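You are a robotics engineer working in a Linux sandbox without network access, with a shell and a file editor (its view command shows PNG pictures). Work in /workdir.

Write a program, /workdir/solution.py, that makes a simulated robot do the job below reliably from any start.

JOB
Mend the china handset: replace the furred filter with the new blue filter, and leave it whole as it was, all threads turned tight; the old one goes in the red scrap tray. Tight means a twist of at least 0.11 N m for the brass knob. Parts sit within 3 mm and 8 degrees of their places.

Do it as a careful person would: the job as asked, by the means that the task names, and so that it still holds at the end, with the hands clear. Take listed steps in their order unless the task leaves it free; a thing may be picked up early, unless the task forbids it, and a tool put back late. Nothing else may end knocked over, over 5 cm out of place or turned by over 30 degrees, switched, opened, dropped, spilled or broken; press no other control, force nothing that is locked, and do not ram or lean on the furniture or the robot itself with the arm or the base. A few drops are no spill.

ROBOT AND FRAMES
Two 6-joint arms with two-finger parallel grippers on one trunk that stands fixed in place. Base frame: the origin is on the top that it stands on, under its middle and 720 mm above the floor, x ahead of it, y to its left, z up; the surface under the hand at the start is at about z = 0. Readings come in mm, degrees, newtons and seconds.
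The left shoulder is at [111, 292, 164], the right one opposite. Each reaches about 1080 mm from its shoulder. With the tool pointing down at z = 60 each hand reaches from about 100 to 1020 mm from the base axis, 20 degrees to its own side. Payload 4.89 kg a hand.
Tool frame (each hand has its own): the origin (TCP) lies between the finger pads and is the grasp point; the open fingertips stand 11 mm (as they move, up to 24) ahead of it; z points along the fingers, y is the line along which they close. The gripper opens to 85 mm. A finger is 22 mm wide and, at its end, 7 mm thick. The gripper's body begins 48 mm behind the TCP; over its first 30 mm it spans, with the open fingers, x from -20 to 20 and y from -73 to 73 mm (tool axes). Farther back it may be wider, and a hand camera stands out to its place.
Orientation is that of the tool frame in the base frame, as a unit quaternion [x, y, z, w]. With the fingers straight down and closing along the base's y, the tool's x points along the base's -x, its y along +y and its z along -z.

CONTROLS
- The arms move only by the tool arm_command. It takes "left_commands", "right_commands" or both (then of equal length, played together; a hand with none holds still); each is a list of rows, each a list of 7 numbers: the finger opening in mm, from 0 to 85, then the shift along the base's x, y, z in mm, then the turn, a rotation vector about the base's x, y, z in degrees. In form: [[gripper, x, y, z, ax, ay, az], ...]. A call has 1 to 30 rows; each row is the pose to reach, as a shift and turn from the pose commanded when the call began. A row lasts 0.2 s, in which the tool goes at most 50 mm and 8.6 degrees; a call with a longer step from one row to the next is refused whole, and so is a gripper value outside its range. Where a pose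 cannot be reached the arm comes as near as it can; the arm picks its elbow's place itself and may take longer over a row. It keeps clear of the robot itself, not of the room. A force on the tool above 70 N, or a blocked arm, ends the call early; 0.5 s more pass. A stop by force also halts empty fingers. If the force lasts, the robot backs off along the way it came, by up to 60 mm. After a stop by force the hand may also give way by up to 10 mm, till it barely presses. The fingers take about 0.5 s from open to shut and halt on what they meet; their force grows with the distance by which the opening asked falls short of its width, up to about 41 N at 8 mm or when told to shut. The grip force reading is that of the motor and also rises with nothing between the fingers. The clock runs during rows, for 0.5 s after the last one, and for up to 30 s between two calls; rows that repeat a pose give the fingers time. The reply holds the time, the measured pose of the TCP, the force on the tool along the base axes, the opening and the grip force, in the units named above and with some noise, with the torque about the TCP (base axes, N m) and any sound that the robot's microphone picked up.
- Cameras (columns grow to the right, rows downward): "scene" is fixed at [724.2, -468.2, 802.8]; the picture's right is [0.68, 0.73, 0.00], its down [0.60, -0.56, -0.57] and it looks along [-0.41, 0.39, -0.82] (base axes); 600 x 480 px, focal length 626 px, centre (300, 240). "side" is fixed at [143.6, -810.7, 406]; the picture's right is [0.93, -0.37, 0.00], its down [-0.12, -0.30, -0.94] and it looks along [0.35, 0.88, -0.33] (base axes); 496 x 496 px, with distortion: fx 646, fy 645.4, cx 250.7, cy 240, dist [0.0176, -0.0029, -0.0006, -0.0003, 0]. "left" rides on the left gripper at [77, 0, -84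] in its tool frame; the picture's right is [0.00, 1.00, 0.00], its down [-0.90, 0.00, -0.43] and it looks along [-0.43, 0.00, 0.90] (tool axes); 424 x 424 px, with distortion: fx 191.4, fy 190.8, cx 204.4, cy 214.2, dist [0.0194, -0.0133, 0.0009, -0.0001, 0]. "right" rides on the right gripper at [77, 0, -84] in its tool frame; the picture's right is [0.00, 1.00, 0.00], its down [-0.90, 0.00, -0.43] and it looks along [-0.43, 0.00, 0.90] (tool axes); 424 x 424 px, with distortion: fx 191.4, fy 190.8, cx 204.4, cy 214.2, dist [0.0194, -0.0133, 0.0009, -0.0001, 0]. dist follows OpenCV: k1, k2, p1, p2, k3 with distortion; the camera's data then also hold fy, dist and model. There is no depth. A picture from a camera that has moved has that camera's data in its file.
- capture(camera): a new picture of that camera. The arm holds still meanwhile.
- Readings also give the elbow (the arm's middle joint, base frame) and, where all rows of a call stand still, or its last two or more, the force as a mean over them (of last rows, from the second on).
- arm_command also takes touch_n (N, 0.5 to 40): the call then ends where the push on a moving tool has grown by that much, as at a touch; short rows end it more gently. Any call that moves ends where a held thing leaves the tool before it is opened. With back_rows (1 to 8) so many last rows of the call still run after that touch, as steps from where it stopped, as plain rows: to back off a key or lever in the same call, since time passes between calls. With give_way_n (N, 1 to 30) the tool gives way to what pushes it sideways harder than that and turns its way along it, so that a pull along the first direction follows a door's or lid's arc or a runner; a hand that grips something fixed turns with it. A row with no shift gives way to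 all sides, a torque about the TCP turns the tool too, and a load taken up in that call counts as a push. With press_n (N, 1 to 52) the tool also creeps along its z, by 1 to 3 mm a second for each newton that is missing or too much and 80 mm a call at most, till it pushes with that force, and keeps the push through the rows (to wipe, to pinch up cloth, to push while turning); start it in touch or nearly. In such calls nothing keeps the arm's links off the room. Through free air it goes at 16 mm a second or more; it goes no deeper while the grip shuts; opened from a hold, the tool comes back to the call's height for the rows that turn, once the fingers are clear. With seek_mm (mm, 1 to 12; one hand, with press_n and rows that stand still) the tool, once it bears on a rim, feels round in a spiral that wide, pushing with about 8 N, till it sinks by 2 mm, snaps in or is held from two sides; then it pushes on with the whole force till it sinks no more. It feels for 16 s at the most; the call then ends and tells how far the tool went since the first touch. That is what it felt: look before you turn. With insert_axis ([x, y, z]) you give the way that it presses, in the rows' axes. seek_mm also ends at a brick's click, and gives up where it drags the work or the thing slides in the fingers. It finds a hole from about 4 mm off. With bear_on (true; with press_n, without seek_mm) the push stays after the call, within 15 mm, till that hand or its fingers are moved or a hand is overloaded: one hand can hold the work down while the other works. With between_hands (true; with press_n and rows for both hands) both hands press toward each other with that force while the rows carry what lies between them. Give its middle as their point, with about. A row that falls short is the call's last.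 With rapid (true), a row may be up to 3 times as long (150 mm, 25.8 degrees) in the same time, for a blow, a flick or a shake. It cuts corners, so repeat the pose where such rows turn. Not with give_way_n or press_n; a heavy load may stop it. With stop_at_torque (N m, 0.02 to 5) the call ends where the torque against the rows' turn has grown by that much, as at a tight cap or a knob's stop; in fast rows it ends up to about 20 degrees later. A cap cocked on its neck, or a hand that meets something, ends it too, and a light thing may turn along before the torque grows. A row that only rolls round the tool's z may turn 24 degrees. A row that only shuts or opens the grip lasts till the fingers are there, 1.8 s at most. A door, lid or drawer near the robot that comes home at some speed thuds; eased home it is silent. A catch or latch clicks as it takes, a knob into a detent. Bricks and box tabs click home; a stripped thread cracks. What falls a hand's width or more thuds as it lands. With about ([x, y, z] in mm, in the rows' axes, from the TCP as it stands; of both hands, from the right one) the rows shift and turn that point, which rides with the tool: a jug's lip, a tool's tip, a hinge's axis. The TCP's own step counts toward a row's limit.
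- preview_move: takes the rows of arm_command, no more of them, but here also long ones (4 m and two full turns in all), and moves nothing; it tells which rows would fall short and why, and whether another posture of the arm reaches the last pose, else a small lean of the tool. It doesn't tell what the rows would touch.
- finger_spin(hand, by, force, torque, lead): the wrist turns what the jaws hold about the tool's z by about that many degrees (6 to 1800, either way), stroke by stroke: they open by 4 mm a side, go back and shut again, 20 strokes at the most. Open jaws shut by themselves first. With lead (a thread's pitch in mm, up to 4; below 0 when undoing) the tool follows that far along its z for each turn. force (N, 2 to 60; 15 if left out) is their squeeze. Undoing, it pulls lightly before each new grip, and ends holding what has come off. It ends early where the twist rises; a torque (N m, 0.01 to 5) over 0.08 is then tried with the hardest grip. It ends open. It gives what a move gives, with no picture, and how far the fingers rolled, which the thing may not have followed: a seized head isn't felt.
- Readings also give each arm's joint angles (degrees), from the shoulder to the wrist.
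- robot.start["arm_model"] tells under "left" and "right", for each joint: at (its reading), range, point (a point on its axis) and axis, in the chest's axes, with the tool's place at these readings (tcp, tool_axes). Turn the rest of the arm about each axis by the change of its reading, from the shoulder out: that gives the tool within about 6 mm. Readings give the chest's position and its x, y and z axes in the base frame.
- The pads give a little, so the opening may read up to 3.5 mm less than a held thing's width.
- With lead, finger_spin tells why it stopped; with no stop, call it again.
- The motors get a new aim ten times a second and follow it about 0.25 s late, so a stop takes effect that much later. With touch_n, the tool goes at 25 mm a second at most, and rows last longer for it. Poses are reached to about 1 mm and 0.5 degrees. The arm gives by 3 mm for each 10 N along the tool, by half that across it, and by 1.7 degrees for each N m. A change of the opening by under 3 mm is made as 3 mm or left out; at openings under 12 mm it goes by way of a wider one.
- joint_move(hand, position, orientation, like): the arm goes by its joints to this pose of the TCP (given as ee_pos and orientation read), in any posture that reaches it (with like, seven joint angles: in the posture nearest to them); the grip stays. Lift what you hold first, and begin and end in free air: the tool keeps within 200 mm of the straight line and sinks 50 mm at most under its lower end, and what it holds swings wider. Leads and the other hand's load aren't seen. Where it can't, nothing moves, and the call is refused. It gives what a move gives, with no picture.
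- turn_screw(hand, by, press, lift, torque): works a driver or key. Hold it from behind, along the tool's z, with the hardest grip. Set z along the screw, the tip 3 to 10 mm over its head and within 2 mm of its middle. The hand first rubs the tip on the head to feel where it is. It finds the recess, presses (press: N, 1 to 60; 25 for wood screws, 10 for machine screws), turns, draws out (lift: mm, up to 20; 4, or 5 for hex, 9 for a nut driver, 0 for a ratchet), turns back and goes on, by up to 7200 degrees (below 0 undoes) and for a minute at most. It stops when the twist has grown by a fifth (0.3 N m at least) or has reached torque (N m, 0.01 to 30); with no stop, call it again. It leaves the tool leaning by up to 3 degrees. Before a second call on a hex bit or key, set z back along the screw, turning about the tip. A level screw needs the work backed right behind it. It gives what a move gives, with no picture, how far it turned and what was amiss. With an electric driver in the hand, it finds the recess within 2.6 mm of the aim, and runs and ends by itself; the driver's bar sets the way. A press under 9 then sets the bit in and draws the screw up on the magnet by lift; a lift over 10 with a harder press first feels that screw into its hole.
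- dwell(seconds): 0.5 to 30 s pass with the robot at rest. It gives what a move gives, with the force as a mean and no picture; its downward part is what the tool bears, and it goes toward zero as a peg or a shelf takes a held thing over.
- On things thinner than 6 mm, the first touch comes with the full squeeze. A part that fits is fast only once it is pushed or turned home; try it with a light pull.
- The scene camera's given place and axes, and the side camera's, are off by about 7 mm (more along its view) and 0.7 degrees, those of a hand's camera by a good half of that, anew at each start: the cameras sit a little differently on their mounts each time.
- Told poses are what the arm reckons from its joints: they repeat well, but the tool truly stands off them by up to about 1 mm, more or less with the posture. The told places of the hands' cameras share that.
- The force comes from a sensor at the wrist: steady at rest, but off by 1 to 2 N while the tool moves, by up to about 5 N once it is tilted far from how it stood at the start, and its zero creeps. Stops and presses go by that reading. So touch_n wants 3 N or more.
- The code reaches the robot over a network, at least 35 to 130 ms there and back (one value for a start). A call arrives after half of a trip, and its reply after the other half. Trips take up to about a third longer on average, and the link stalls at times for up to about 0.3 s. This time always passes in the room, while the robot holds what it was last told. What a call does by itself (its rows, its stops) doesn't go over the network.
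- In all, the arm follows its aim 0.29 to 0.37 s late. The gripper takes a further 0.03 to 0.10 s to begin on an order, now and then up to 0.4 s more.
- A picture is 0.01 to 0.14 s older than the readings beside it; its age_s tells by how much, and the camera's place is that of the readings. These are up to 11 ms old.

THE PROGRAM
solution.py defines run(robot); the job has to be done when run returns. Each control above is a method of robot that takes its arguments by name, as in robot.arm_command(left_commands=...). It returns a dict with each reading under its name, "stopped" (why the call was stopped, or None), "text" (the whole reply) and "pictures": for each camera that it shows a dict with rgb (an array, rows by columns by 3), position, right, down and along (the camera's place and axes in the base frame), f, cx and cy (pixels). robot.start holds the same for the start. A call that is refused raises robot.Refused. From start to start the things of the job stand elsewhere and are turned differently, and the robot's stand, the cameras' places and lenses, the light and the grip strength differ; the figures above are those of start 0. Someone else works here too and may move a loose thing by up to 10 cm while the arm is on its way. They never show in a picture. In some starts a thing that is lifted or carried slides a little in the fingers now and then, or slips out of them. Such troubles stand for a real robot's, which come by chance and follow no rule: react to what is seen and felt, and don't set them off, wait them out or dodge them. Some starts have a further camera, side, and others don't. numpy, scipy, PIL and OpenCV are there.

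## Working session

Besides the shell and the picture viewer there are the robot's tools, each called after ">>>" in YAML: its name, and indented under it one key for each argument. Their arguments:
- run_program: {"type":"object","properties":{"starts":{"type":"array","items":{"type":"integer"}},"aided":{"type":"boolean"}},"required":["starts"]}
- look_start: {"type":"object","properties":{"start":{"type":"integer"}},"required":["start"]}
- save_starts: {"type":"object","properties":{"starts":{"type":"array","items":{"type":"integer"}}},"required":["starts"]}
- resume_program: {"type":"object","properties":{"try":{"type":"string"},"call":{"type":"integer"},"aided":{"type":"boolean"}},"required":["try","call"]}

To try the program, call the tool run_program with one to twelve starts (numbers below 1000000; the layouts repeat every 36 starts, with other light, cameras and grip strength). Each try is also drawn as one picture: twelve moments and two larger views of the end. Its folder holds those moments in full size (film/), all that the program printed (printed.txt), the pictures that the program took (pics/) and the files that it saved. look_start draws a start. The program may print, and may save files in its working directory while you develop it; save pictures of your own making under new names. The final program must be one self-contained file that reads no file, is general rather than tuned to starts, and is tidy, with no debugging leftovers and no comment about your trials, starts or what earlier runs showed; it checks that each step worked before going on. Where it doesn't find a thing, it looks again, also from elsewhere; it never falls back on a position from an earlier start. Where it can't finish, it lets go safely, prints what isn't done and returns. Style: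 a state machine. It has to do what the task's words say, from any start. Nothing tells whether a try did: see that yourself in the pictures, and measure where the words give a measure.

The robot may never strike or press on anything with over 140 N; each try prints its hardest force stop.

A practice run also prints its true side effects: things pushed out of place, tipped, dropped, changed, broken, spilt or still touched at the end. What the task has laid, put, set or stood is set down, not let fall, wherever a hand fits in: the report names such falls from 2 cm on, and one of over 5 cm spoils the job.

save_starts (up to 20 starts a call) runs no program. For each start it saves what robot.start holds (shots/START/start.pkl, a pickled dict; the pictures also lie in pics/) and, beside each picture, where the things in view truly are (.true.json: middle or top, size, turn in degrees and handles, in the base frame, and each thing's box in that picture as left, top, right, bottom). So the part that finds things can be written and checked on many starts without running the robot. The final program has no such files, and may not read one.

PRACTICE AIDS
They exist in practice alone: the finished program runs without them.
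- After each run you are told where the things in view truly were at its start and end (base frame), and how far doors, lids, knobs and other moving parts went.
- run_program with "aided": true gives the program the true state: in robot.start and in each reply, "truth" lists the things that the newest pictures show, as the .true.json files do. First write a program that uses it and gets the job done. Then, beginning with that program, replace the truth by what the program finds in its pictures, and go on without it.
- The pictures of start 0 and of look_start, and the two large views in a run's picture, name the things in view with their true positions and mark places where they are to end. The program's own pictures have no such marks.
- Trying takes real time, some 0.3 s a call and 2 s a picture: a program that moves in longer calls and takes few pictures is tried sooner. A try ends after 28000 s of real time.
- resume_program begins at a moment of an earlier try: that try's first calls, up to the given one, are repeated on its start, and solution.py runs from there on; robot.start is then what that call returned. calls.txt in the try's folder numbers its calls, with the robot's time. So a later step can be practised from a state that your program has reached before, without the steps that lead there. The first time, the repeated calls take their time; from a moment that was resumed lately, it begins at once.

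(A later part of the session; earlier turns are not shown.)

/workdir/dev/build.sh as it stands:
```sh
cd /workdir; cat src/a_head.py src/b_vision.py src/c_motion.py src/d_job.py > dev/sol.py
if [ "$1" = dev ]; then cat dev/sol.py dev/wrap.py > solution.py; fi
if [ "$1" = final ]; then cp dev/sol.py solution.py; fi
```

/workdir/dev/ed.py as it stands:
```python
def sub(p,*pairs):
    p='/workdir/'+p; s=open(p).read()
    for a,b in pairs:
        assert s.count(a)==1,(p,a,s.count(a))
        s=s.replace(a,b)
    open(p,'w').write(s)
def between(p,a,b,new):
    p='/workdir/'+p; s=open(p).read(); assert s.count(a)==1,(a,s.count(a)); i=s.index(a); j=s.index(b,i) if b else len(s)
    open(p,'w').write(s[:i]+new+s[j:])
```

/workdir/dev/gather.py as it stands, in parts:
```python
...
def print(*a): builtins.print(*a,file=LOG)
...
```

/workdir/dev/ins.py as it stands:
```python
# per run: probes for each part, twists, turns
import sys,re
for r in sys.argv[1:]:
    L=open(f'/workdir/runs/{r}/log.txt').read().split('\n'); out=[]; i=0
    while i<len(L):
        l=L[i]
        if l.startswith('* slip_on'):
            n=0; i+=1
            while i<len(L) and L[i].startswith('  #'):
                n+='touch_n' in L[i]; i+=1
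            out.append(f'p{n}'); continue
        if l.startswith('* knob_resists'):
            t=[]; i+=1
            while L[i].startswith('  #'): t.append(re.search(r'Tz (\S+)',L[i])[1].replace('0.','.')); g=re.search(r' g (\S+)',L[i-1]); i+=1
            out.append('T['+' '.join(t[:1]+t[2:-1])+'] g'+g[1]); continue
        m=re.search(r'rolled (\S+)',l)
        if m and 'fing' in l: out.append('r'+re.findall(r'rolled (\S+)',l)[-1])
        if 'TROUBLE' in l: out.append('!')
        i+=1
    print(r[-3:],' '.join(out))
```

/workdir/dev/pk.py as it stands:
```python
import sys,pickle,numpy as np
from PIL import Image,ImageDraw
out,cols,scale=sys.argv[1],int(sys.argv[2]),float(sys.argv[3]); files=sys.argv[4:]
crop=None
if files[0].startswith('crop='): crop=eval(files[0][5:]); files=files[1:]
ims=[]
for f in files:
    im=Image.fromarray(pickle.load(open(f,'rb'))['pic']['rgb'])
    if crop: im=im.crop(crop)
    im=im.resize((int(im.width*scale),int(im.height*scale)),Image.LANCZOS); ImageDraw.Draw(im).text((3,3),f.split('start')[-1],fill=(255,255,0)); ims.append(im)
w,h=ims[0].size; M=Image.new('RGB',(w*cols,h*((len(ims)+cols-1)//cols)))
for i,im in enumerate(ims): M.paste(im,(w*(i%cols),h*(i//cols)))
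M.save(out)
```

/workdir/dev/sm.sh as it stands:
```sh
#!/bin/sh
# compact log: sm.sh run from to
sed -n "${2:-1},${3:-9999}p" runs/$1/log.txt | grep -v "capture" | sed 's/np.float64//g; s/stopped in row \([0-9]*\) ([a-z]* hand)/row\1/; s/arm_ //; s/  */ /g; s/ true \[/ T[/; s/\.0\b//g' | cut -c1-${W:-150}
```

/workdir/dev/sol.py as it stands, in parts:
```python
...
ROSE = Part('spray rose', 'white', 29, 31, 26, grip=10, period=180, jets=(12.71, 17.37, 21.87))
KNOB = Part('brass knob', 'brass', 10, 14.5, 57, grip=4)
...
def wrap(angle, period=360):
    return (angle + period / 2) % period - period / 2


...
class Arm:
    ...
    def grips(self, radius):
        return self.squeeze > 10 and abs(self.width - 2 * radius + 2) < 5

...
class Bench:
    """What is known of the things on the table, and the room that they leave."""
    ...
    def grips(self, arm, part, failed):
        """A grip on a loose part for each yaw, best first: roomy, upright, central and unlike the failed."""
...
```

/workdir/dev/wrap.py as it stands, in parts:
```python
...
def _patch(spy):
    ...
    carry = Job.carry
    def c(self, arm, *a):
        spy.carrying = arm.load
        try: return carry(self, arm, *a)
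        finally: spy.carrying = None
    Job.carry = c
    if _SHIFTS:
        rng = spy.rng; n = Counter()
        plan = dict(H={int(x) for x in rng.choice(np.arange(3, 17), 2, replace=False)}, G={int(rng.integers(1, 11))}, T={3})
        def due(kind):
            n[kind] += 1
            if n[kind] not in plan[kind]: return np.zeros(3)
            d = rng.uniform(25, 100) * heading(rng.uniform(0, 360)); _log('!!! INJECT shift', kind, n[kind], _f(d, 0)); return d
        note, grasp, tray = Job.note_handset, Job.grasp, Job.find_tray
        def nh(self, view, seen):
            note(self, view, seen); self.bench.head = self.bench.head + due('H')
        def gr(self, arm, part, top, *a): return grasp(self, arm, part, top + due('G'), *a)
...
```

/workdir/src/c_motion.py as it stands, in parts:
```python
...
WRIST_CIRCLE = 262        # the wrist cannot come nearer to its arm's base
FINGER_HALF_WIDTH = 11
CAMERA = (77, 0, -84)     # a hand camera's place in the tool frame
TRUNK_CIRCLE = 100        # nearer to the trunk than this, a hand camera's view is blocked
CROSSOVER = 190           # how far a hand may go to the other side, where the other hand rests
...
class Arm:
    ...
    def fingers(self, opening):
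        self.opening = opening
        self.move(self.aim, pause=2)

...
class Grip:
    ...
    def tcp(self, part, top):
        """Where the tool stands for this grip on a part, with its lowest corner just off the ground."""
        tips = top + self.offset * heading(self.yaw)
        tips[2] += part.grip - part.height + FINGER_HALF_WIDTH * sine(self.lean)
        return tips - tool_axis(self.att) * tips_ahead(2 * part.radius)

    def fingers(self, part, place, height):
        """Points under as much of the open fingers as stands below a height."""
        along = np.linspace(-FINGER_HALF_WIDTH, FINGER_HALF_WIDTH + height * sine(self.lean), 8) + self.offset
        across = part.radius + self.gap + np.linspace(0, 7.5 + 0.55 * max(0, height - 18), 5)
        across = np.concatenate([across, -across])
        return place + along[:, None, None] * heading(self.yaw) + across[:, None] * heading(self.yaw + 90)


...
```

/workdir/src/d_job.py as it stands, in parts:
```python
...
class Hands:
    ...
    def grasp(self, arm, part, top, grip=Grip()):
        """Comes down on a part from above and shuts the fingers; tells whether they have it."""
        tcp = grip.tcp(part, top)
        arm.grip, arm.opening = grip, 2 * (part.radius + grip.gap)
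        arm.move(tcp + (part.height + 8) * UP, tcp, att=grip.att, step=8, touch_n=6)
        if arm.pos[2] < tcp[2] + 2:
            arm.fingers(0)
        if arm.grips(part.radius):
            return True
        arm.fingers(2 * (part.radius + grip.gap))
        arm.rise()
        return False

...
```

```bash
cd /workdir; W=170 dev/sm.sh 021_start313 247 262; sed -n 255p runs/021_start313/log.txt | cut -c60-260; sh dev/build.sh; cat > dev/t23.py <<'EOF'
# best grips for a moved part anywhere near the parking places
from sol import *
import time
class A: pass
arm=A(); arm.base=np.array([60.,420,0]); arm.side='left'
b=Bench(); b.head=np.array([298.,-58,0]); b.bearing=-90; b.far=358
for P in (KNOB,ROSE):
  for y in (-100,-40,20,80,140,200,260):
    o=[]
    for x in (90,110,130,150,180):
        b.loose={P:np.array([x,y,P.height],float)}; g=b.grips(arm,P,[])
        o.append(f'y{g[0].yaw:4d} l{g[0].lean:2d} o{g[0].offset:3.0f}' if g else '     none     ')
    print(P.colour,f'{y:4d}',' | '.join(o))
EOF
cd dev; time python3 t23.py
```

```text
 #164 t447 l 2r [64 0 -0 -0 0 0 0] -> [195.5 122.8 105.2] w 64.4 g 0 F [0 -0 0] Tz -0.02 
 #165 t448 l 4r [64 0 -0 -41 0 0 0] -> [195.5 122.5 64] w 64.4 g 0 F [-0 1 0] Tz -0.02 
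 measure blue filter [195.5 122.3 9] -> [195.8 122.4 9] s0.97 tilt 1.5 spin 0 T[197 122 5] yaw 100 tilt 0
!!! INJECT shift G 8 [-29 -17 0]
* grasp left blue filter [166.9 105 9] Grip(yaw=0, lean=0, offset=(0), gap=6.5)
 #167 t450 l 3r [57 -29 -17 -24 0 0 0] -> [166.9 104.8 39.8] w 57.3 g 0 F [0 0 0] Tz -0.01 
 #168 t451 l 4r [57 0 0 -17 0 0 0] {'touch_n': 6} -> [167 104.8 23] w 57.3 g 0.1 F [-0 -0 0] Tz -0.02 
 #169 t452 l 3r [0 0 0 0 0 0 0] -> [167.2 104.6 23.9] w 1.2 g 0 F [0 0 0] Tz -0.02 STOP row1: the force on the tool passed i 
 #170 t454 l 3r [57 0 0 0 0 0 0] -> [167.2 104.7 24.3] w 57.7 g 0.1 F [0 0 0] Tz -0.02 
 #171 t456 l 4r [57 0 0 81 0 0 0] -> [166.9 105 105.2] w 57.7 g 0.1 F [0 0 -0] Tz -0.02 
 #172 t457 l 2r [85 28 18 -0 -0 -0 0] -> [195.4 122.9 105.1] w 85 g 0 F [-0 -0 0] Tz -0.03 
 #174 t459 l 4r [64 0 -0 -0 0 0 -20] -> [195.4 121.8 105.1] w 64.4 g 0.1 F [-0 0 0] Tz -0.01 
 #175 t460 l 4r [64 0 0 -41 0 0 0] -> [195.8 122.2 64] w 64.4 g 0.1 F [0 0 0] Tz -0.02 
 measure blue filter [198.5 120.8 9] -> [199 120 9] s0.97 tilt 0.9 spin 0 T[200 120 5] yaw 105 tilt 0
] w 1.2 g 0.0 F [0 0 0] Tz -0.02 STOP stopped in row 1 (left hand): the force on the tool passed i 
brass -100 y   0 l 0 o  0 | y   0 l 0 o  0 | y   0 l 0 o  0 | y   0 l 0 o  0 | y   0 l 0 o  0
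brass  -40 y  45 l 0 o  0 | y  40 l 0 o  0 | y  30 l 0 o  0 | y  20 l 0 o  0 | y   0 l 0 o  0
brass   20 y -60 l 0 o  0 | y -55 l 0 o  0 | y -45 l 0 o  0 | y -30 l 0 o  0 | y   0 l 0 o  0
brass   80 y -15 l 0 o  0 | y -15 l 0 o  0 | y  -5 l 0 o  0 | y   0 l 0 o  0 | y   0 l 0 o  0
brass  140 y   0 l 0 o  0 | y   0 l 0 o  0 | y   0 l 0 o  0 | y   0 l 0 o  0 | y   0 l 0 o  0
brass  200 y -35 l12 o  0 | y -75 l 8 o  0 | y -40 l 8 o  0 | y -20 l 8 o  0 | y -10 l 4 o  0
brass  260 y -70 l24 o -6 | y -50 l24 o -6 | y -55 l20 o  0 | y -40 l20 o -6 | y -20 l16 o  0
white -100 y   0 l 0 o  0 | y   0 l 0 o  0 | y   0 l 0 o  0 | y   0 l 0 o  0 | y   0 l 0 o  0
white  -40 y  45 l 0 o  0 | y  40 l 0 o  0 | y  30 l 0 o  0 | y  20 l 0 o  0 | y   0 l 0 o  0
white   20 y -60 l 0 o  0 | y -55 l 0 o  0 | y -45 l 0 o  0 | y -30 l 0 o  0 | y   0 l 0 o  0
white   80 y -15 l 0 o  0 | y -15 l 0 o  0 | y  -5 l 0 o  0 | y   0 l 0 o  0 | y   0 l 0 o  0
white  140 y   0 l 0 o  0 | y   0 l 0 o  0 | y   0 l 0 o  0 | y   0 l 0 o  0 | y   0 l 0 o  0
white  200 y -35 l12 o  0 | y -75 l 8 o  0 | y -40 l 8 o  0 | y -20 l 8 o  0 | y -10 l 4 o  0
white  260 y -50 l28 o-14 | y -35 l28 o-14 | y -45 l24 o-14 | y -25 l24 o-14 | y -20 l16 o  0
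real	0m12.772s
user	0m12.547s
sys	0m0.050s
```

```bash
cd /workdir/dev; cat > e5.py <<'EOF'
from ed import *
sub('src/d_job.py',
('''        if arm.pos[2] < tcp[2] + 2:
            arm.fingers(0)
''','''        if arm.pos[2] < tcp[2] + 2:
            arm.fingers(2 * part.radius - FULL_SQUEEZE)
'''))
sub('src/c_motion.py',
('''FINGER_HALF_WIDTH = 11
''','''FINGER_HALF_WIDTH = 11
FULL_SQUEEZE = 8          # shut by this much under a part's width, the fingers grip their hardest
'''))
sub('dev/wrap.py',("H={int(x) for x in rng.choice(np.arange(3, 17), 2, replace=False)}","H={int(x) for x in rng.choice(np.arange(3, 17), 2, replace=False)} - {15}"))
EOF
python3 e5.py; cd ..; sh dev/build.sh dev; python3 -c "import solution"; awk 'length>120' dev/sol.py
```

```text
(no output)
```

>>> run_program:
  starts: [313,317,318,319,320,322]
  aided: true

```text
start 313: the program ran to its end; ended at 787 s after 278 calls; force stops 0; side effects: none; picture: runs/022_start313/film.png
truly, at the start (base frame, mm): china handset body middle [248.0, -80.0, 33.0], turned -90.0 degrees; blue filter middle [263.0, 262.0, 9.0], turned 101.0 degrees; spray rose middle [248.0, -8.0, 42.0], turned -90.0 degrees; brass knob middle [248.0, -8.0, 64.0], turned -90.0 degrees; scrap top [266.0, -378.0, 4.0], turned -127.0 degrees; cleaning sponge middle [600.0, 80.0, 277.0]; tile sponge middle [600.0, -40.0, 277.0]; bathroom cleaner spray middle [611.0, 200.0, 374.0], turned -180.0 degrees; handset leaflet middle [541.0, -406.0, 133.0], turned -94.0 degrees; glass cleaner spray middle [611.0, 330.0, 374.0], turned -180.0 degrees; glass cleaner trigger middle [643.0, 330.0, 437.0], turned to -0.0 degrees (shut 0.0, open 22.0); white spares tray middle [254.0, 234.0, 8.0],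 turned -99.0 degrees
truly, at the end (base frame, mm): china handset body middle [247.0, -82.0, 33.0], turned -89.0 degrees; blue filter middle [246.0, -10.0, 31.0], turned 118.0 degrees; spray rose middle [246.0, -11.0, 42.0], turned -90.0 degrees; brass knob middle [246.0, -10.0, 64.0], turned -103.0 degrees; furred filter middle [286.0, -375.0, 9.0], turned -84.0 degrees; scrap top [266.0, -378.0, 4.0], turned -127.0 degrees; glass cleaner spray middle [611.0, 330.0, 374.0], turned -180.0 degrees; handset leaflet middle [541.0, -406.0, 133.0], turned -94.0 degrees; red scrap tray middle [266.0, -378.0, 8.0], turned -127.0 degrees; glass cleaner trigger middle [643.0, 330.0, 437.0], turned to -0.0 degrees (shut 0.0, open 22.0); bathroom cleaner spray middle [611.0, 200.0, 374.0], turned -180.0 degrees; white spares tray middle [254.0, 234.0, 8.0], turned -99.0 degrees; guest towel middle [581.0, 733.0, 341.0], its own corners [[593.0, 596.0, 218.0], [606.0, 867.0, 226.0], [572.0, 865.0, 224.0], [564.0, 600.0, 228.0]], 12% lying open; tile sponge middle [600.0, -40.0, 277.0]; cleaning sponge middle [600.0, 80.0, 277.0]
truly, parts that move: glass cleaner trigger turns from 0 (shut) to 22 (open) degrees: -0 at the start, -0 to -0 on the way, -0 at the end
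scrap: the fingers have missed the furred filter
The handset is mended, and the furred filter lies in the scrap tray.
calls 278 time 787.4

start 317: the program ran to its end; ended at 815 s after 285 calls; force stops 0; side effects: none; picture: runs/022_start317/film.png
truly, at the start (base frame, mm): china handset body middle [198.0, -130.0, 33.0], turned -90.0 degrees; blue filter middle [187.0, 144.0, 9.0], turned 61.0 degrees; spray rose middle [198.0, -58.0, 42.0], turned -90.0 degrees; brass knob middle [198.0, -58.0, 64.0], turned -90.0 degrees; scrap top [235.0, -449.0, 4.0], turned -82.0 degrees; cleaning sponge middle [550.0, 30.0, 277.0]; tile sponge middle [550.0, -90.0, 277.0]; bathroom cleaner spray middle [561.0, 150.0, 374.0], turned -180.0 degrees; handset leaflet middle [497.0, -417.0, 133.0], turned -83.0 degrees; red scrap tray middle [235.0, -449.0, 8.0], turned -82.0 degrees
truly, at the end (base frame, mm): china handset body middle [200.0, -129.0, 33.0], turned -89.0 degrees; blue filter middle [198.0, -57.0, 31.0], turned 63.0 degrees; spray rose middle [199.0, -57.0, 42.0], turned -88.0 degrees; brass knob middle [199.0, -57.0, 64.0], turned 76.0 degrees; furred filter middle [255.0, -450.0, 9.0], turned -88.0 degrees; scrap top [235.0, -449.0, 4.0], turned -82.0 degrees; handset leaflet middle [497.0, -417.0, 133.0], turned -83.0 degrees; tile sponge middle [550.0, -90.0, 277.0]; red scrap tray middle [235.0, -449.0, 8.0], turned -82.0 degrees; white spares tray middle [206.0, 125.0, 8.0], turned -86.0 degrees
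unscrew: the handset is not where it was
strip: the fingers have missed the green swirl disc
scrap: the fingers have missed the furred filter
The handset is mended, and the furred filter lies in the scrap tray.
calls 285 time 814.5

start 318: the program ran to its end; ended at 936 s after 385 calls; force stops 0; side effects: none; picture: runs/022_start318/film.png
truly, at the start (base frame, mm): china handset body middle [198.0, -130.0, 33.0], turned -90.0 degrees; blue filter middle [215.0, 206.0, 9.0], turned -147.0 degrees; spray rose middle [198.0, -58.0, 42.0], turned -90.0 degrees; brass knob middle [198.0, -58.0, 64.0], turned -90.0 degrees; scrap top [220.0, -389.0, 4.0], turned -110.0 degrees; cleaning sponge middle [550.0, 30.0, 277.0]; tile sponge middle [550.0, -90.0, 277.0]; bathroom cleaner spray middle [561.0, 150.0, 374.0], turned -180.0 degrees; glass cleaner spray middle [561.0, 280.0, 374.0], turned -180.0 degrees; handset leaflet middle [484.0, -393.0, 133.0], turned -80.0 degrees; white spares tray middle [244.0, 195.0, 8.0], turned -118.0 degrees
truly, at the end (base frame, mm): china handset body middle [199.0, -129.0, 33.0], turned -90.0 degrees; spray rose middle [199.0, -58.0, 42.0], turned -90.0 degrees; brass knob middle [199.0, -57.0, 64.0], turned -108.0 degrees; furred filter middle [241.0, -384.0, 9.0], turned -62.0 degrees; scrap top [220.0, -389.0, 4.0], turned -110.0 degrees; handset leaflet middle [484.0, -393.0, 133.0], turned -80.0 degrees; red scrap tray middle [220.0, -389.0, 8.0], turned -110.0 degrees; tile sponge middle [550.0, -90.0, 277.0]; white spares tray middle [245.0, 195.0, 8.0], turned -118.0 degrees; cleaning sponge middle [550.0, 30.0, 277.0]
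scrap: the furred filter did not get through: out of reach
fit: the black nozzle disc does not go over the stud
fit: the spray rose has not met the handset
The handset is mended, and the furred filter lies in the scrap tray.
calls 385 time 936.4

start 319: the program ran to its end; ended at 614 s after 296 calls; force stops 0; side effects: none; picture: runs/022_start319/film.png
truly, at the start (base frame, mm): china handset body middle [298.0, -30.0, 33.0], turned -90.0 degrees; blue filter middle [301.0, 237.0, 9.0], turned -28.0 degrees; spray rose middle [298.0, 42.0, 42.0], turned -90.0 degrees; brass knob middle [298.0, 42.0, 64.0], turned -90.0 degrees; scrap top [313.0, -287.0, 4.0], turned -99.0 degrees; cleaning sponge middle [650.0, 130.0, 277.0]; bathroom cleaner spray middle [661.0, 250.0, 374.0], turned -180.0 degrees; tile sponge middle [650.0, 10.0, 277.0]; handset leaflet middle [604.0, -360.0, 133.0], turned -88.0 degrees; glass cleaner spray middle [661.0, 380.0, 374.0], turned -180.0 degrees; white spares tray middle [298.0, 225.0, 8.0], turned -62.0 degrees; red scrap tray middle [313.0, -287.0, 8.0], turned -99.0 degrees
truly, at the end (base frame, mm): china handset body middle [299.0, -30.0, 33.0], turned -89.0 degrees; blue filter middle [298.0, 41.0, 31.0], turned -28.0 degrees; green swirl disc middle [321.0, 81.0, 22.0], turned -67.0 degrees; black nozzle disc middle [228.0, 133.0, 5.0], turned -82.0 degrees; spray rose middle [378.0, 73.0, 16.0], turned -89.0 degrees; brass knob middle [219.0, 72.0, 7.0], turned -92.0 degrees; furred filter middle [314.0, -287.0, 9.0], turned -81.0 degrees; scrap top [313.0, -287.0, 4.0], turned -99.0 degrees; red scrap tray middle [313.0, -287.0, 8.0], turned -99.0 degrees; handset leaflet middle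 [604.0, -360.0, 133.0], turned -88.0 degrees; tile sponge middle [650.0, 10.0, 277.0]; cleaning sponge middle [650.0, 130.0, 277.0]
unscrew: the handset is not where it was
scrap: something is in the way in the scrap tray
fit: the green swirl disc was not found
recover: the green swirl disc was not found
recover: the green swirl disc was not found
recover: the green swirl disc was not found
recover: the green swirl disc was not found
recover: the green swirl disc was not found
recover: the green swirl disc was not found
Not done: fitting the green swirl disc, fitting the black nozzle disc, fitting the spray rose, fitting the brass knob, tightening the knob, the last check
calls 296 time 614.3

start 320: the program ran to its end; ended at 807 s after 298 calls; force stops 0; side effects: none; picture: runs/022_start320/film.png
truly, at the start (base frame, mm): china handset body middle [248.0, -80.0, 33.0], turned -90.0 degrees; blue filter middle [298.0, 264.0, 9.0], turned -64.0 degrees; spray rose middle [248.0, -8.0, 42.0], turned -90.0 degrees; brass knob middle [248.0, -8.0, 64.0], turned -90.0 degrees; scrap top [252.0, -383.0, 4.0], turned -92.0 degrees; cleaning sponge middle [600.0, 80.0, 277.0]; tile sponge middle [600.0, -40.0, 277.0]; bathroom cleaner spray middle [611.0, 200.0, 374.0], turned -180.0 degrees; handset leaflet middle [551.0, -371.0, 133.0], turned -90.0 degrees; bathroom cleaner trigger middle [643.0, 200.0, 437.0], turned to -0.0 degrees (shut 0.0, open 22.0); glass cleaner spray middle [611.0, 330.0, 374.0], turned -180.0 degrees; red scrap tray middle [252.0, -383.0, 8.0], turned -92.0 degrees; white spares tray middle [304.0, 231.0, 8.0], turned -90.0 degrees
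truly, at the end (base frame, mm): china handset body middle [249.0, -80.0, 33.0], turned -90.0 degrees; blue filter middle [249.0, -9.0, 31.0], turned -5.0 degrees; spray rose middle [249.0, -8.0, 42.0], turned -90.0 degrees; brass knob middle [249.0, -8.0, 64.0], turned -104.0 degrees; furred filter middle [243.0, -377.0, 9.0], turned -76.0 degrees; scrap top [252.0, -383.0, 4.0], turned -92.0 degrees; glass cleaner spray middle [611.0, 330.0, 374.0], turned -180.0 degrees; handset leaflet middle [551.0, -371.0, 133.0], turned -90.0 degrees; red scrap tray middle [252.0, -383.0, 8.0], turned -92.0 degrees; bathroom cleaner spray middle [611.0, 200.0, 374.0], turned -180.0 degrees; white spares tray middle [304.0, 231.0, 8.0], turned -90.0 degrees; bathroom cleaner trigger middle [643.0, 200.0, 437.0], turned to -0.0 degrees (shut 0.0, open 22.0); guest towel middle [581.0, 733.0, 341.0], its own corners [[593.0, 596.0, 218.0], [606.0, 867.0, 226.0], [572.0, 865.0, 224.0], [564.0, 600.0, 228.0]], 12% lying open; tile sponge middle [600.0, -40.0, 277.0]; cleaning sponge middle [600.0, 80.0, 277.0]
truly, parts that move: bathroom cleaner trigger turns from 0 (shut) to 22 (open) degrees: -0 at the start, -0 to -0 on the way, -0 at the end
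unscrew: the fingers have missed the knob
fit: the black nozzle disc has not met the handset
The handset is mended, and the furred filter lies in the scrap tray.
calls 298 time 806.9

start 322: the program ran to its end; ended at 865 s after 351 calls; force stops 0; side effects: none; picture: runs/022_start322/film.png
truly, at the start (base frame, mm): china handset body middle [198.0, -130.0, 33.0], turned -90.0 degrees; blue filter middle [242.0, 188.0, 9.0], turned 176.0 degrees; spray rose middle [198.0, -58.0, 42.0], turned -90.0 degrees; brass knob middle [198.0, -58.0, 64.0], turned -90.0 degrees; scrap top [242.0, -436.0, 4.0], turned -120.0 degrees; tile sponge middle [550.0, -90.0, 277.0]; cleaning sponge middle [550.0, 30.0, 277.0]; bathroom cleaner spray middle [561.0, 150.0, 374.0], turned -180.0 degrees; handset leaflet middle [474.0, -400.0, 133.0], turned -99.0 degrees; glass cleaner spray middle [561.0, 280.0, 374.0], turned -180.0 degrees; red scrap tray middle [242.0, -436.0, 8.0], turned -120.0 degrees
truly, at the end (base frame, mm): china handset body middle [199.0, -128.0, 33.0], turned -88.0 degrees; blue filter middle [197.0, -56.0, 31.0], turned -131.0 degrees; spray rose middle [197.0, -56.0, 42.0], turned -90.0 degrees; brass knob middle [197.0, -56.0, 64.0], turned -128.0 degrees; furred filter middle [263.0, -438.0, 9.0], turned -111.0 degrees; scrap top [242.0, -436.0, 4.0], turned -120.0 degrees; glass cleaner spray middle [561.0, 280.0, 374.0], turned -180.0 degrees; handset leaflet middle [474.0, -400.0, 133.0], turned -99.0 degrees; guest towel middle [531.0, 683.0, 341.0], its own corners [[543.0, 546.0, 218.0], [556.0, 817.0, 226.0], [522.0, 815.0, 224.0], [514.0, 550.0, 228.0]], 12% lying open; red scrap tray middle [242.0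, -436.0, 8.0], turned -120.0 degrees; tile sponge middle [550.0, -90.0, 277.0]; bathroom cleaner spray middle [561.0, 150.0, 374.0], turned -180.0 degrees; white spares tray middle [250.0, 147.0, 8.0], turned -82.0 degrees; cleaning sponge middle [550.0, 30.0, 277.0]
fit: the blue filter has not met the handset
fit: the handset is not where it was
The handset is mended, and the furred filter lies in the scrap tray.
calls 351 time 865.1
```

```bash
cd /workdir; n=$(grep -n 'INJECT shift H' runs/022_start319/log.txt | tail -1 | cut -d: -f1); W=140 dev/sm.sh 022_start319 $n $((n+20)); for s in 313 317 318 320 322; do echo $s $(grep -A4 '^\* grasp' runs/022_start$s/log.txt | grep ' 3r \[[0-9]* 0 0 0 0 0 0\]' | sed 's/.* w \([0-9.]*\) g \([0-9.]*\).*/\1:\2/' | head -14) '| handle' $(grep ' r 3r \[0 0 0 0' runs/022_start$s/log.txt | sed 's/.* g \([0-9.]*\).*/\1/'); done; python3 dev/ins.py $(ls runs | grep ^022) | cut -c1-200; f=$(ls runs/022_start319/p*_left.pkl | awk -F/p '{if ($2+0>195) print}' | head -60 | sed -n '1,4p'); echo $f; python3 dev/pk.py dev/o.png 4 1.5 "crop=(104,120,304,320)" $f
```

```text
!!! INJECT shift H 14 [16 26 0]
 measure green swirl disc [332.8 42.7 82.9] -> [333.1 43.1 82.9] s0.94 tilt 1.2 spin 4.2 T[333 42 78] yaw -89 tilt 0
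 = aim_at_stud [313.9 68.2 0][-0.5 0 0]
* slip_on [313.9 68.2 0] [-0.5 0 0]
 #195 t502 l 4r [39 -19 26 0 0 0 -1] -> [313.9 67.6 96.5] w 46.8 g 30.8 F [0 -0 -0] Tz -0.01 
 #196 t506 l 17r [39 0 0 -45 0 0 0] {'touch_n': 5} -> [313.8 67.9 57.7] w 46.8 g 30.3 F [0 0 1] Tz 0.01 STOP row16: the force on the tool ch
 #197 t508 l 3r [60 0 0 0 0 0 0] -> [313.8 67.9 57.7] w 60 g 0.1 F [0 0 0] Tz 0 
 #198 t509 l 3r [60 0 0 47 0 0 0] -> [313.6 68.2 105.1] w 60 g 0 F [0 -0 -0] Tz -0.02 
 #199 t510 l 2r [85 0 0 -0 0 0 0] -> [313.7 68.2 105] w 84.8 g 0.1 F [-0 -0 -0] Tz -0.03 
 #201 t511 l 2r [85 -0 0 0 0 0 0] -> [313.7 68.2 105] w 84.8 g 0.1 F [0 -0 0] Tz -0.02 
* search left green swirl disc [313.7 68.3 9]
 #203 t513 l 4r [85 60 0 95 0 0 0] -> [374.1 68.2 200.4] w 84.8 g 0.1 F [0 -0 -0] Tz -0.02 
 #205 t515 l 4r [85 -20 100 40 0 0 0] -> [354.1 168.1 239.8] w 84.8 g 0.1 F [0 -1 -0] Tz -0.01 
 #207 t517 l 6r [85 -0 -200 0 0 0 0] -> [353.2 -32.6 239.5] w 84.8 g 0 F [0 -0 0] Tz 0 
 #209 t519 l 9r [85 -60 300 80 0 0 0] -> [293.8 267.6 320.3] w 84.8 g 0.1 F [0 -0 -0] Tz -0.02 
313 19.9:39.0 58.1:38.4 49.9:38.5 46.8:38.5 35.9:0.7 57.3:0.1 43.7:37.9 41.3:23.0 57.3:0.0 42.1:29.9 46.8:37.9 49.9:38.3 58.1:37.5 19.9:38.7 | handle 38.6 38.7
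317 20.0:33.5 58.0:30.5 50.0:26.7 39.2:0.1 60.4:0.1 46.8:26.9 36.4:0.1 57.2:0.1 44.0:26.6 42.0:20.4 46.8:26.3 49.6:27.2 58.0:29.6 20.0:30.1 | handle 33.7 33.5
318 20.0:39.9 58.0:38.9 50.0:39.3 46.8:39.1 44.0:39.3 42.4:23.8 44.0:38.9 46.0:31.0 42.0:0.0 63.2:0.1 46.8:19.3 46.4:19.5 58.0:39.3 57.6:38.6 | handle 39.9 39.6
320 12.4:0.1 33.2:0.0 20.1:43.9 58.0:42.9 50.0:43.1 46.8:43.2 44.0:43.3 44.0:43.1 60.4:0.4 43.5:25.2 50.0:43.1 50.0:42.4 58.0:42.4 20.1:44.0 | handle 44.3 43.5 43.5
322 19.9:34.5 58.0:34.6 49.9:34.6 46.8:34.2 43.9:34.6 42.4:26.1 41.2:19.6 51.1:0.1 43.6:34.3 43.9:33.9 43.6:34.4 43.6:34.1 46.8:34.9 49.9:34.6 | handle 43.6 43.4
313 r-820.0 r-900.0 r-540.0 ! p1 p1 p1 p1 p1 r720.0 r720.0 r720.0 r20.0 T[-.03 .1 .08 .04 -.05 .02 .17 .2] g38.8
317 ! r-810.0 r-900.0 r-540.0 ! ! p1 p1 p1 p1 p1 r720.0 r720.0 r720.0 r166.0 T[.02 .0 .07 .05 -.02 .11 .2 .15 .23 .32] g33.4
318 r-810.0 r-720.0 r-720.0 ! p1 p1 p19 ! p1 p1 ! p1 p1 r720.0 r720.0 r671.0 T[-.02 .01 .21 .23] g39.7
319 ! r-830.0 r-900.0 r-540.0 ! p1 p1 ! ! ! ! ! ! !
320 ! r-1000.0 r-900.0 r-360.0 p1 p1 p1 ! p1 p1 p1 r720.0 r720.0 r720.0 r14.0 T[-.01 .05 .11 .04 .09 .02 .21 .22] g44.3
322 r-810.0 r-900.0 r-540.0 p1 ! p1 ! p1 p1 p1 p1 p1 r720.0 r720.0 r720.0 r9.0 T[.02 .26 .28] g43.5
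runs/022_start319/p200_left.pkl runs/022_start319/p202_left.pkl runs/022_start319/p204_left.pkl runs/022_start319/p206_left.pkl
```

View /workdir/dev/o.png

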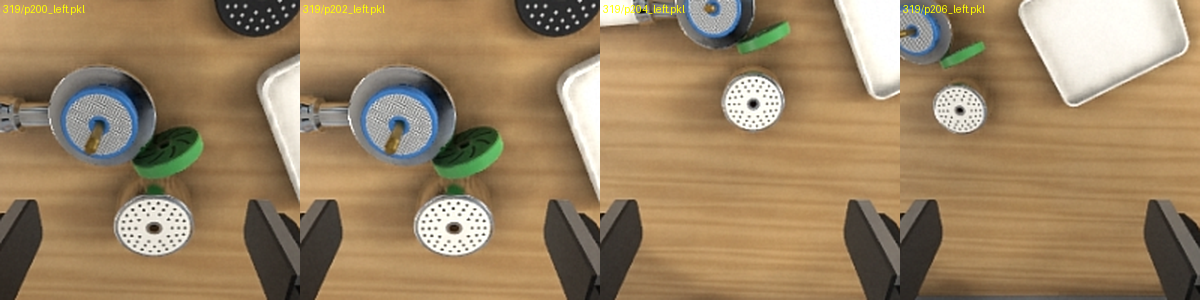

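```bash
cd /workdir; cat src/a_head.py; cat src/c_motion.py
```

```text
"""Replaces the furred filter of the china handset.

The left hand strips and rebuilds the stack on the handset's stud. The right
hand steadies the handle while the knob is turned, and scraps the old filter.
Lengths are in mm and angles in degrees, in the base frame.
"""
import math
from collections import Counter
from contextlib import suppress
from dataclasses import dataclass

import cv2
import numpy as np
from scipy import ndimage
from scipy.optimize import least_squares
from scipy.spatial.transform import Rotation

UP = np.array([0., 0., 1.])


@dataclass(frozen=True)
class Part:
    """A round part of the stack on the handset's stud."""
    name: str
    colour: str
    radius: float
    height: float
    seat: float           # height of its underside in the whole handset
    grip: float = 1.2     # how far above its underside the fingertips hold it
    period: float = 0.    # the turn after which the markings on its face repeat
    jets: tuple = ()      # radii of the rings of jets on its face

    def seated(self, head):
        return at(head, self.seat + self.height)


FLANGE = Part('head of the handset', 'grey', 32.5, 0, 26)
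OLD = Part('furred filter', 'speckled', 22, 9, 26)
NEW = Part('blue filter', 'blue', 22, 9, 26, period=1)
SWIRL = Part('green swirl disc', 'green', 23.5, 9, 35, period=45)
NOZZLE = Part('black nozzle disc', 'black', 25, 9, 44, period=180, jets=(11.76, 16.04, 20.22))
ROSE = Part('spray rose', 'white', 29, 31, 26, grip=10, period=180, jets=(12.71, 17.37, 21.87))
KNOB = Part('brass knob', 'brass', 10, 14.5, 57, grip=4)
MENDED = [FLANGE, NEW, SWIRL, NOZZLE, ROSE, KNOB]

STUD_RADIUS, STUD_SHOULDER = 3, 63.5    # the stud's tip is bevelled above its shoulder
THREAD_LENGTH, THREAD_PITCH = 6, 1
TIGHT_TWIST = 0.15                      # N m, with a margin over the 0.11 asked for
HANDLE_LENGTH, HANDLE_RADIUS = 165, 13.5
TRAY_HALF, TRAY_RIM, TRAY_WALL, TRAY_FLOOR = np.array([70., 60.]), 16, 3, 4
FREE_AHEAD = 160                        # the shelf and the leaflet stand farther beyond the head
TRAVEL_HEIGHT = 105                     # the TCP's, at which the fingers clear all on the table


class Trouble(Exception):
    """A step has not worked, so the job takes stock before it goes on."""


# ---------------------------------------------------------------- geometry

def sine(angle):
    return math.sin(math.radians(angle))


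def heading(angle):
    return np.array([sine(angle + 90), sine(angle), 0.])


def bearing(vector):
    return math.degrees(math.atan2(vector[1], vector[0]))


def wrap(angle, period=360):
    return (angle + period / 2) % period - period / 2


def at(point, z):
    return np.array([point[0], point[1], z], float)


def apart(a, b):
    """Distance across the table; either side may hold many points."""
    return np.linalg.norm(np.asarray(a)[..., :2] - np.asarray(b)[..., :2], axis=-1)


def from_segment(points, a, b):
    """Distance across the table from the line between a and b."""
    line = (b - a)[:2]
    share = np.clip((points[..., :2] - a[:2]) @ line / max(line @ line, 1e-9), 0, 1)
    return apart(points, a[:2] + share[..., None] * line)


def ramp(value, zero, one):
    return np.clip((value - zero) / (one - zero), 0, 1)


def grid(half, step):
    """Level offsets [row, column] = (x, y, 0) that fill a square."""
    line = np.arange(-round(half / step), round(half / step) + 1) * step
    return np.stack(np.meshgrid(line, line, [0.], indexing='ij'), -1)[:, :, 0]


@dataclass
class Tray:
    centre: np.ndarray
    yaw: float

    def outside(self, points):
        """Signed distance from the outer face of the wall, below 0 inside."""
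        corner = 8
        axes = np.array([heading(self.yaw), heading(self.yaw + 90)])[:, :2]
        over = np.abs((points[..., :2] - self.centre[:2]) @ axes.T) - TRAY_HALF + corner
        return np.linalg.norm(np.maximum(over, 0), axis=-1) + np.minimum(over.max(-1), 0) - corner


# ---------------------------------------------------------------- moving

DOWN = Rotation.from_quat([0, 1, 0, 0])
WRIST = 262               # from the TCP back to the wrist
WRIST_CIRCLE = 262        # the wrist cannot come nearer to its arm's base
FINGER_HALF_WIDTH = 11
FULL_SQUEEZE = 8          # shut by this much under a part's width, the fingers grip their hardest
CAMERA = (77, 0, -84)     # a hand camera's place in the tool frame
TRUNK_CIRCLE = 100        # nearer to the trunk than this, a hand camera's view is blocked
CROSSOVER = 190           # how far a hand may go to the other side, where the other hand rests


def attitude(yaw=0., lean=0., toward=None):
    """The tool's yaw and lean as one vector; the wrist leans toward a bearing, or else along the yaw."""
    return np.array([yaw, *lean * heading((yaw if toward is None else toward) + 90)[:2]])


def rotation(att):
    lean = Rotation.from_rotvec([*att[1:], 0], degrees=True)
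    return lean * Rotation.from_euler('z', att[0], degrees=True) * DOWN


def attitude_of(rot, yaw_near):
    lean = Rotation.align_vectors([-rot.apply(UP)], [UP])[0]
    yaw = (lean.inv() * rot * DOWN.inv()).as_rotvec(degrees=True)[2]
    return np.array([yaw_near + wrap(yaw - yaw_near), *lean.as_rotvec(degrees=True)[:2]])


def tool_axis(att):
    return rotation(att).apply(UP)


def tips_ahead(opening):
    """How far the fingertips stand ahead of the TCP; their links swing them out as they shut."""
    return math.sqrt(57.5 ** 2 - (opening / 2 - 5.5) ** 2) - 33


class Arm:
    """One arm, with the pose that it was last told, its camera and what it carries."""

    def __init__(self, robot, side, tray, rest):
        self.robot, self.side, self.tray, self.rest = robot, side, tray, np.array(rest, float)
        self.base = at(robot.start['arm_model'][side]['point'][0], 0)
        self.mount, self.view = np.zeros(6), None
        self.load, self.grip, self.hold = None, Grip(), np.zeros(3)
        self.read(robot.start)
        self.settle()
        self.opening = 85.

    def read(self, reply):
        self.pos, quaternion, self.width, self.squeeze, torque, self.joints = (
            np.array(reply[f'{self.side}_{name}']) for name in
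            ('ee_pos', 'orientation', 'gripper_width', 'grasp_force', 'torque', 'joint angles'))
        self.rot, self.twist = Rotation.from_quat(quaternion), torque[2]
        self.stopped = reply.get('stopped')

    def settle(self):
        """Takes the measured pose as the told one, as the robot does after a stop."""
        wound = (self.joints[6] - self.joints[0]) * np.sign(self.base[1])
        self.aim, self.att = self.pos.copy(), attitude_of(self.rot, wound)

    def look(self):
        self.view = View(self.robot.capture(camera=self.side)['pictures'][self.side], self.mount)
        return self.view

    def grips(self, radius):
        return self.squeeze > 10 and abs(self.width - 2 * radius + 2) < 5

    def row(self, pos, att):
        turn = (rotation(att) * rotation(self.att).inv()).as_rotvec(degrees=True)
        return [float(value) for value in (self.opening, *(pos - self.aim), *turn)]

    def can_reach(self, att, *points):
        rows = [self.row(point, att) for point in points]
        return 'fall short' not in self.robot.preview_move(**{self.side + '_commands': rows})['text']

    def blend(self, att, count):
        """Attitudes in even steps from the present one to att, if there is one."""
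        return np.linspace(self.att, self.att if att is None else att, count + 1)[1:]

    def round_base(self, pos, att):
        """Shifts a pose outward as far as the wrist needs to pass the arm's base."""
        out = at(pos - WRIST * tool_axis(att) - self.base, 0)
        return pos + out * max(0, WRIST_CIRCLE / np.linalg.norm(out) - 1), att

    def move(self, *points, att=None, step=40., pause=1, **guards):
        """Goes through points, turning on the way; tells whether it got to the last."""
        path, pos, now = [], self.aim, self.att
        for point, then in zip(points, self.blend(att, len(points))):
            count = math.ceil(max(1, np.linalg.norm(point - pos) / step, np.linalg.norm(then - now) / 7.5))
            path += zip(np.linspace(pos, point, count + 1)[1:], np.linspace(now, then, count + 1)[1:])
            pos, now = point, then
        path[:-1] = [self.round_base(*pose) for pose in path[:-1]]
        for first in range(0, len(path), 20):
            rows = [self.row(*pose) for pose in path[first:first + 20]]
            pos, now = path[first + len(rows) - 1]
            self.read(self.robot.arm_command(**{self.side + '_commands': rows + rows[-1:] * pause}, **guards))
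            arrived = not self.stopped and np.linalg.norm(self.pos - pos) < 3
            if arrived:
                self.aim, self.att = pos + 0.2 * (self.pos - pos), now
            else:
                self.settle()
            if self.load and not self.grips(self.load.radius):
                raise Trouble(f'the {self.load.name} has slipped out of the fingers')
            if not arrived:
                return False
        return True

    def go(self, *points, **how):
        if not self.move(*points, **how):
            raise Trouble(f'the {self.side} hand did not get through: {self.stopped or "out of reach"}')

    def fingers(self, opening):
        self.opening = opening
        self.move(self.aim, pause=2)

    def rise(self, z=TRAVEL_HEIGHT):
        if self.aim[2] < z - 2:
            self.go(at(self.aim, z))

    def travel(self, point, att, opening=85.):
        """Takes the empty hand over everything to a point at or above the travel height."""
        self.rise()
        self.opening = opening
        self.go(point, att=att)

    def withdraw(self):
        if np.linalg.norm(self.aim - self.rest) > 5:
            self.travel(self.rest, attitude())

    def spin(self, **how):
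        """Turns a screwed part stroke by stroke, and tells how far."""
        reply = self.robot.finger_spin(hand=self.side, **how)
        self.read(reply)
        self.settle()
        self.opening = 0. if self.squeeze > 10 else min(85., self.width)
        return abs(reply.get('fingers rolled') or 0)

    def take(self, part, foot):
        """Notes that the fingers hold a part, with the middle of its underside at foot."""
        self.load, self.hold = part, rotation(self.att).inv().apply(foot - self.pos)

    @property
    def foot(self):
        return self.aim + rotation(self.att).apply(self.hold)

    def bring(self, *feet, att=None, **how):
        """Moves so that the underside of the load goes through these points."""
        holds = [rotation(then).apply(self.hold) for then in self.blend(att, len(feet))]
        return self.move(*np.subtract(feet, holds), att=att, **how)


# ---------------------------------------------------------------- planning

@dataclass(frozen=True)
class Grip:
    yaw: float = 0.
    lean: float = 0.      # about the line along which the fingers close
    offset: float = 0.    # of the fingers from the part's middle, along the yaw
    gap: float = 6.5      # between each open finger and the part

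    @property
    def att(self):
        return attitude(self.yaw, self.lean)

    def tcp(self, part, top):
        """Where the tool stands for this grip on a part, with its lowest corner just off the ground."""
        tips = top + self.offset * heading(self.yaw)
        tips[2] += part.grip - part.height + FINGER_HALF_WIDTH * sine(self.lean)
        return tips - tool_axis(self.att) * tips_ahead(2 * part.radius)

    def fingers(self, part, place, height):
        """Points under as much of the open fingers as stands below a height."""
        along = np.linspace(-FINGER_HALF_WIDTH, FINGER_HALF_WIDTH + height * sine(self.lean), 8) + self.offset
        across = part.radius + self.gap + np.linspace(0, 7.5 + 0.55 * max(0, height - 18), 5)
        across = np.concatenate([across, -across])
        return place + along[:, None, None] * heading(self.yaw) + across[:, None] * heading(self.yaw + 90)


class Bench:
    """What is known of the things on the table, and the room that they leave."""

    def __init__(self):
        self.head = np.array([250., 40., 0.])     # until it is seen, where the search begins
        self.bearing = None   # of the handle from the head
        self.far = 350        # the x that no wrist may pass
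        self.stack = [FLANGE, OLD, SWIRL, NOZZLE, ROSE, KNOB]
        self.askew = None     # a part of the stack that has to come off again
        self.spins = {}       # how the parts were turned against the handle
        self.loose = {}       # the top of each part that lies about
        self.trays = {}

    @property
    def marker(self):
        """The uppermost part that shows well where the head is."""
        return [part for part in self.stack if part not in (OLD, KNOB)][-1]

    @property
    def scrapped(self):
        return OLD in self.loose and self.trays['red'].outside(self.loose[OLD]) < -20

    def floor(self, point):
        return TRAY_FLOOR if any(tray.outside(point) < 0 for tray in self.trays.values()) else 0

    def resting(self, part, point):
        return at(point, self.floor(point) + part.height)

    def may_lie(self, part, point):
        """Whether a place is in the working area, and no known thing there could be taken for the part."""
        beside_leaflet = point[1] < self.head[1] - 90
        others = [(top, other.radius) for other, top in self.loose.items() if other is not part and not part.period]
        if part not in self.stack:
            others.append((self.head, FLANGE.radius))
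        return (60 < point[0] < self.far + (0 if beside_leaflet else 130)
                and all(apart(point, top) > radius + part.radius / 2 for top, radius in others))

    def viewpoint(self, arm, point):
        """The nearest place where the upright hand may stand."""
        y = max(point[1], -CROSSOVER) if arm.side == 'left' else min(point[1], CROSSOVER)
        beside_base = math.sqrt(max(0, (WRIST_CIRCLE + 5) ** 2 - (y - arm.base[1]) ** 2))
        nearest = max(arm.base[0] + beside_base, TRUNK_CIRCLE + CAMERA[0])
        return np.array([max(min(point[0], self.far), nearest), y, point[2]])

    def allows(self, arm, place, grip):
        """Whether the arm can stand so, clear of the shelf, with a free view and its wrist not wound up."""
        tcp = place + grip.offset * heading(grip.yaw)
        wrist, camera = tcp + rotation(grip.att).apply([(0, 0, -WRIST), CAMERA])
        out = apart(wrist, arm.base)
        if out < WRIST_CIRCLE or wrist[0] > self.far + 10 or apart(camera, [0, 0]) < TRUNK_CIRCLE:
            return False
        shoulder_turn = math.degrees(math.asin(134 / out)) * np.sign(arm.base[1])
        return abs(grip.yaw - bearing(wrist - arm.base) - shoulder_turn) < 165

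    def distance(self, part, place, shape):
        """From all but the part to a shape around its place; the shape gives its points below a height."""
        handle_end = self.head + HANDLE_LENGTH * heading(self.bearing)
        gaps = [apart(shape(KNOB.seat), self.head) - FLANGE.radius,
                from_segment(shape(2 * HANDLE_RADIUS), self.head, handle_end) - HANDLE_RADIUS]
        for tray in self.trays.values():
            outside = tray.outside(shape(TRAY_RIM - self.floor(place)))
            gaps.append(outside if tray.outside(place) > 0 else -outside - TRAY_WALL)
        gaps += [apart(shape(max(top[2], part.height)), top) - other.radius
                 for other, top in self.loose.items() if other is not part]
        return min(map(np.min, gaps))

    def room(self, part, place, grip):
        return min(grip.gap, self.distance(part, place, lambda height: grip.fingers(part, place, height)))

    def grips(self, arm, part, failed):
        """A grip on a loose part for each yaw, best first: roomy, upright, central and unlike the failed."""
        top = self.loose[part]

        def merit(grip):
            room = self.room(part, top, grip)
            unheld = (FINGER_HALF_WIDTH + grip.offset) * sine(grip.lean)
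            return (2 * min(room, 3.5) + 0.2 * room - 0.5 * unheld - 0.05 * grip.lean - 0.15 * abs(grip.offset)
                    - 0.005 * abs(grip.yaw) - 4 * sum(abs(grip.yaw - other.yaw) < 20 for other in failed))

        best = []
        for yaw in range(-175, 180, 5):
            choices = []
            for offset in np.array([0, -0.22, 0.22, -0.45, 0.45, -0.64, 0.64]) * min(part.radius, 22):
                leans = (lean for lean in range(0, 33, 4) if self.allows(arm, top, Grip(yaw, lean, offset)))
                lean = next(leans, None)
                if lean is not None:
                    choices += [Grip(yaw, lean, offset, gap) for gap in (6.5, 3.5, 2)]
            best += sorted(choices, key=merit)[-1:]
        return sorted(best, key=merit, reverse=True)

    def free_spot(self, arm, part, grip, shunned=()):
        """The nearest place beside the head to set a part down with this grip and grip it squarely again."""
        spots = self.head + grid(300, 10).reshape(-1, 3)
        spots = spots[(apart(spots, self.head) > 85) & (spots[:, 1] > self.head[1] - 25) & (spots[:, 0] > 190)]
        spots = spots[np.argsort(apart(spots, self.head), kind='stable')]
        for spot, room in ((spot, room) for room in (Grip.gap, 3) for spot in spots):
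            if (self.trays['red'].outside(spot) > 0 and all(apart(spot, other) > 50 for other in shunned)
                    and self.distance(part, spot, lambda _: spot) > part.radius + 2.5 * room
                    and all(self.allows(arm, spot, way) and self.room(part, spot, way) >= room
                            for way in (grip, Grip()))):
                return spot
        raise Trouble(f'there is no room to set the {part.name} down')
```

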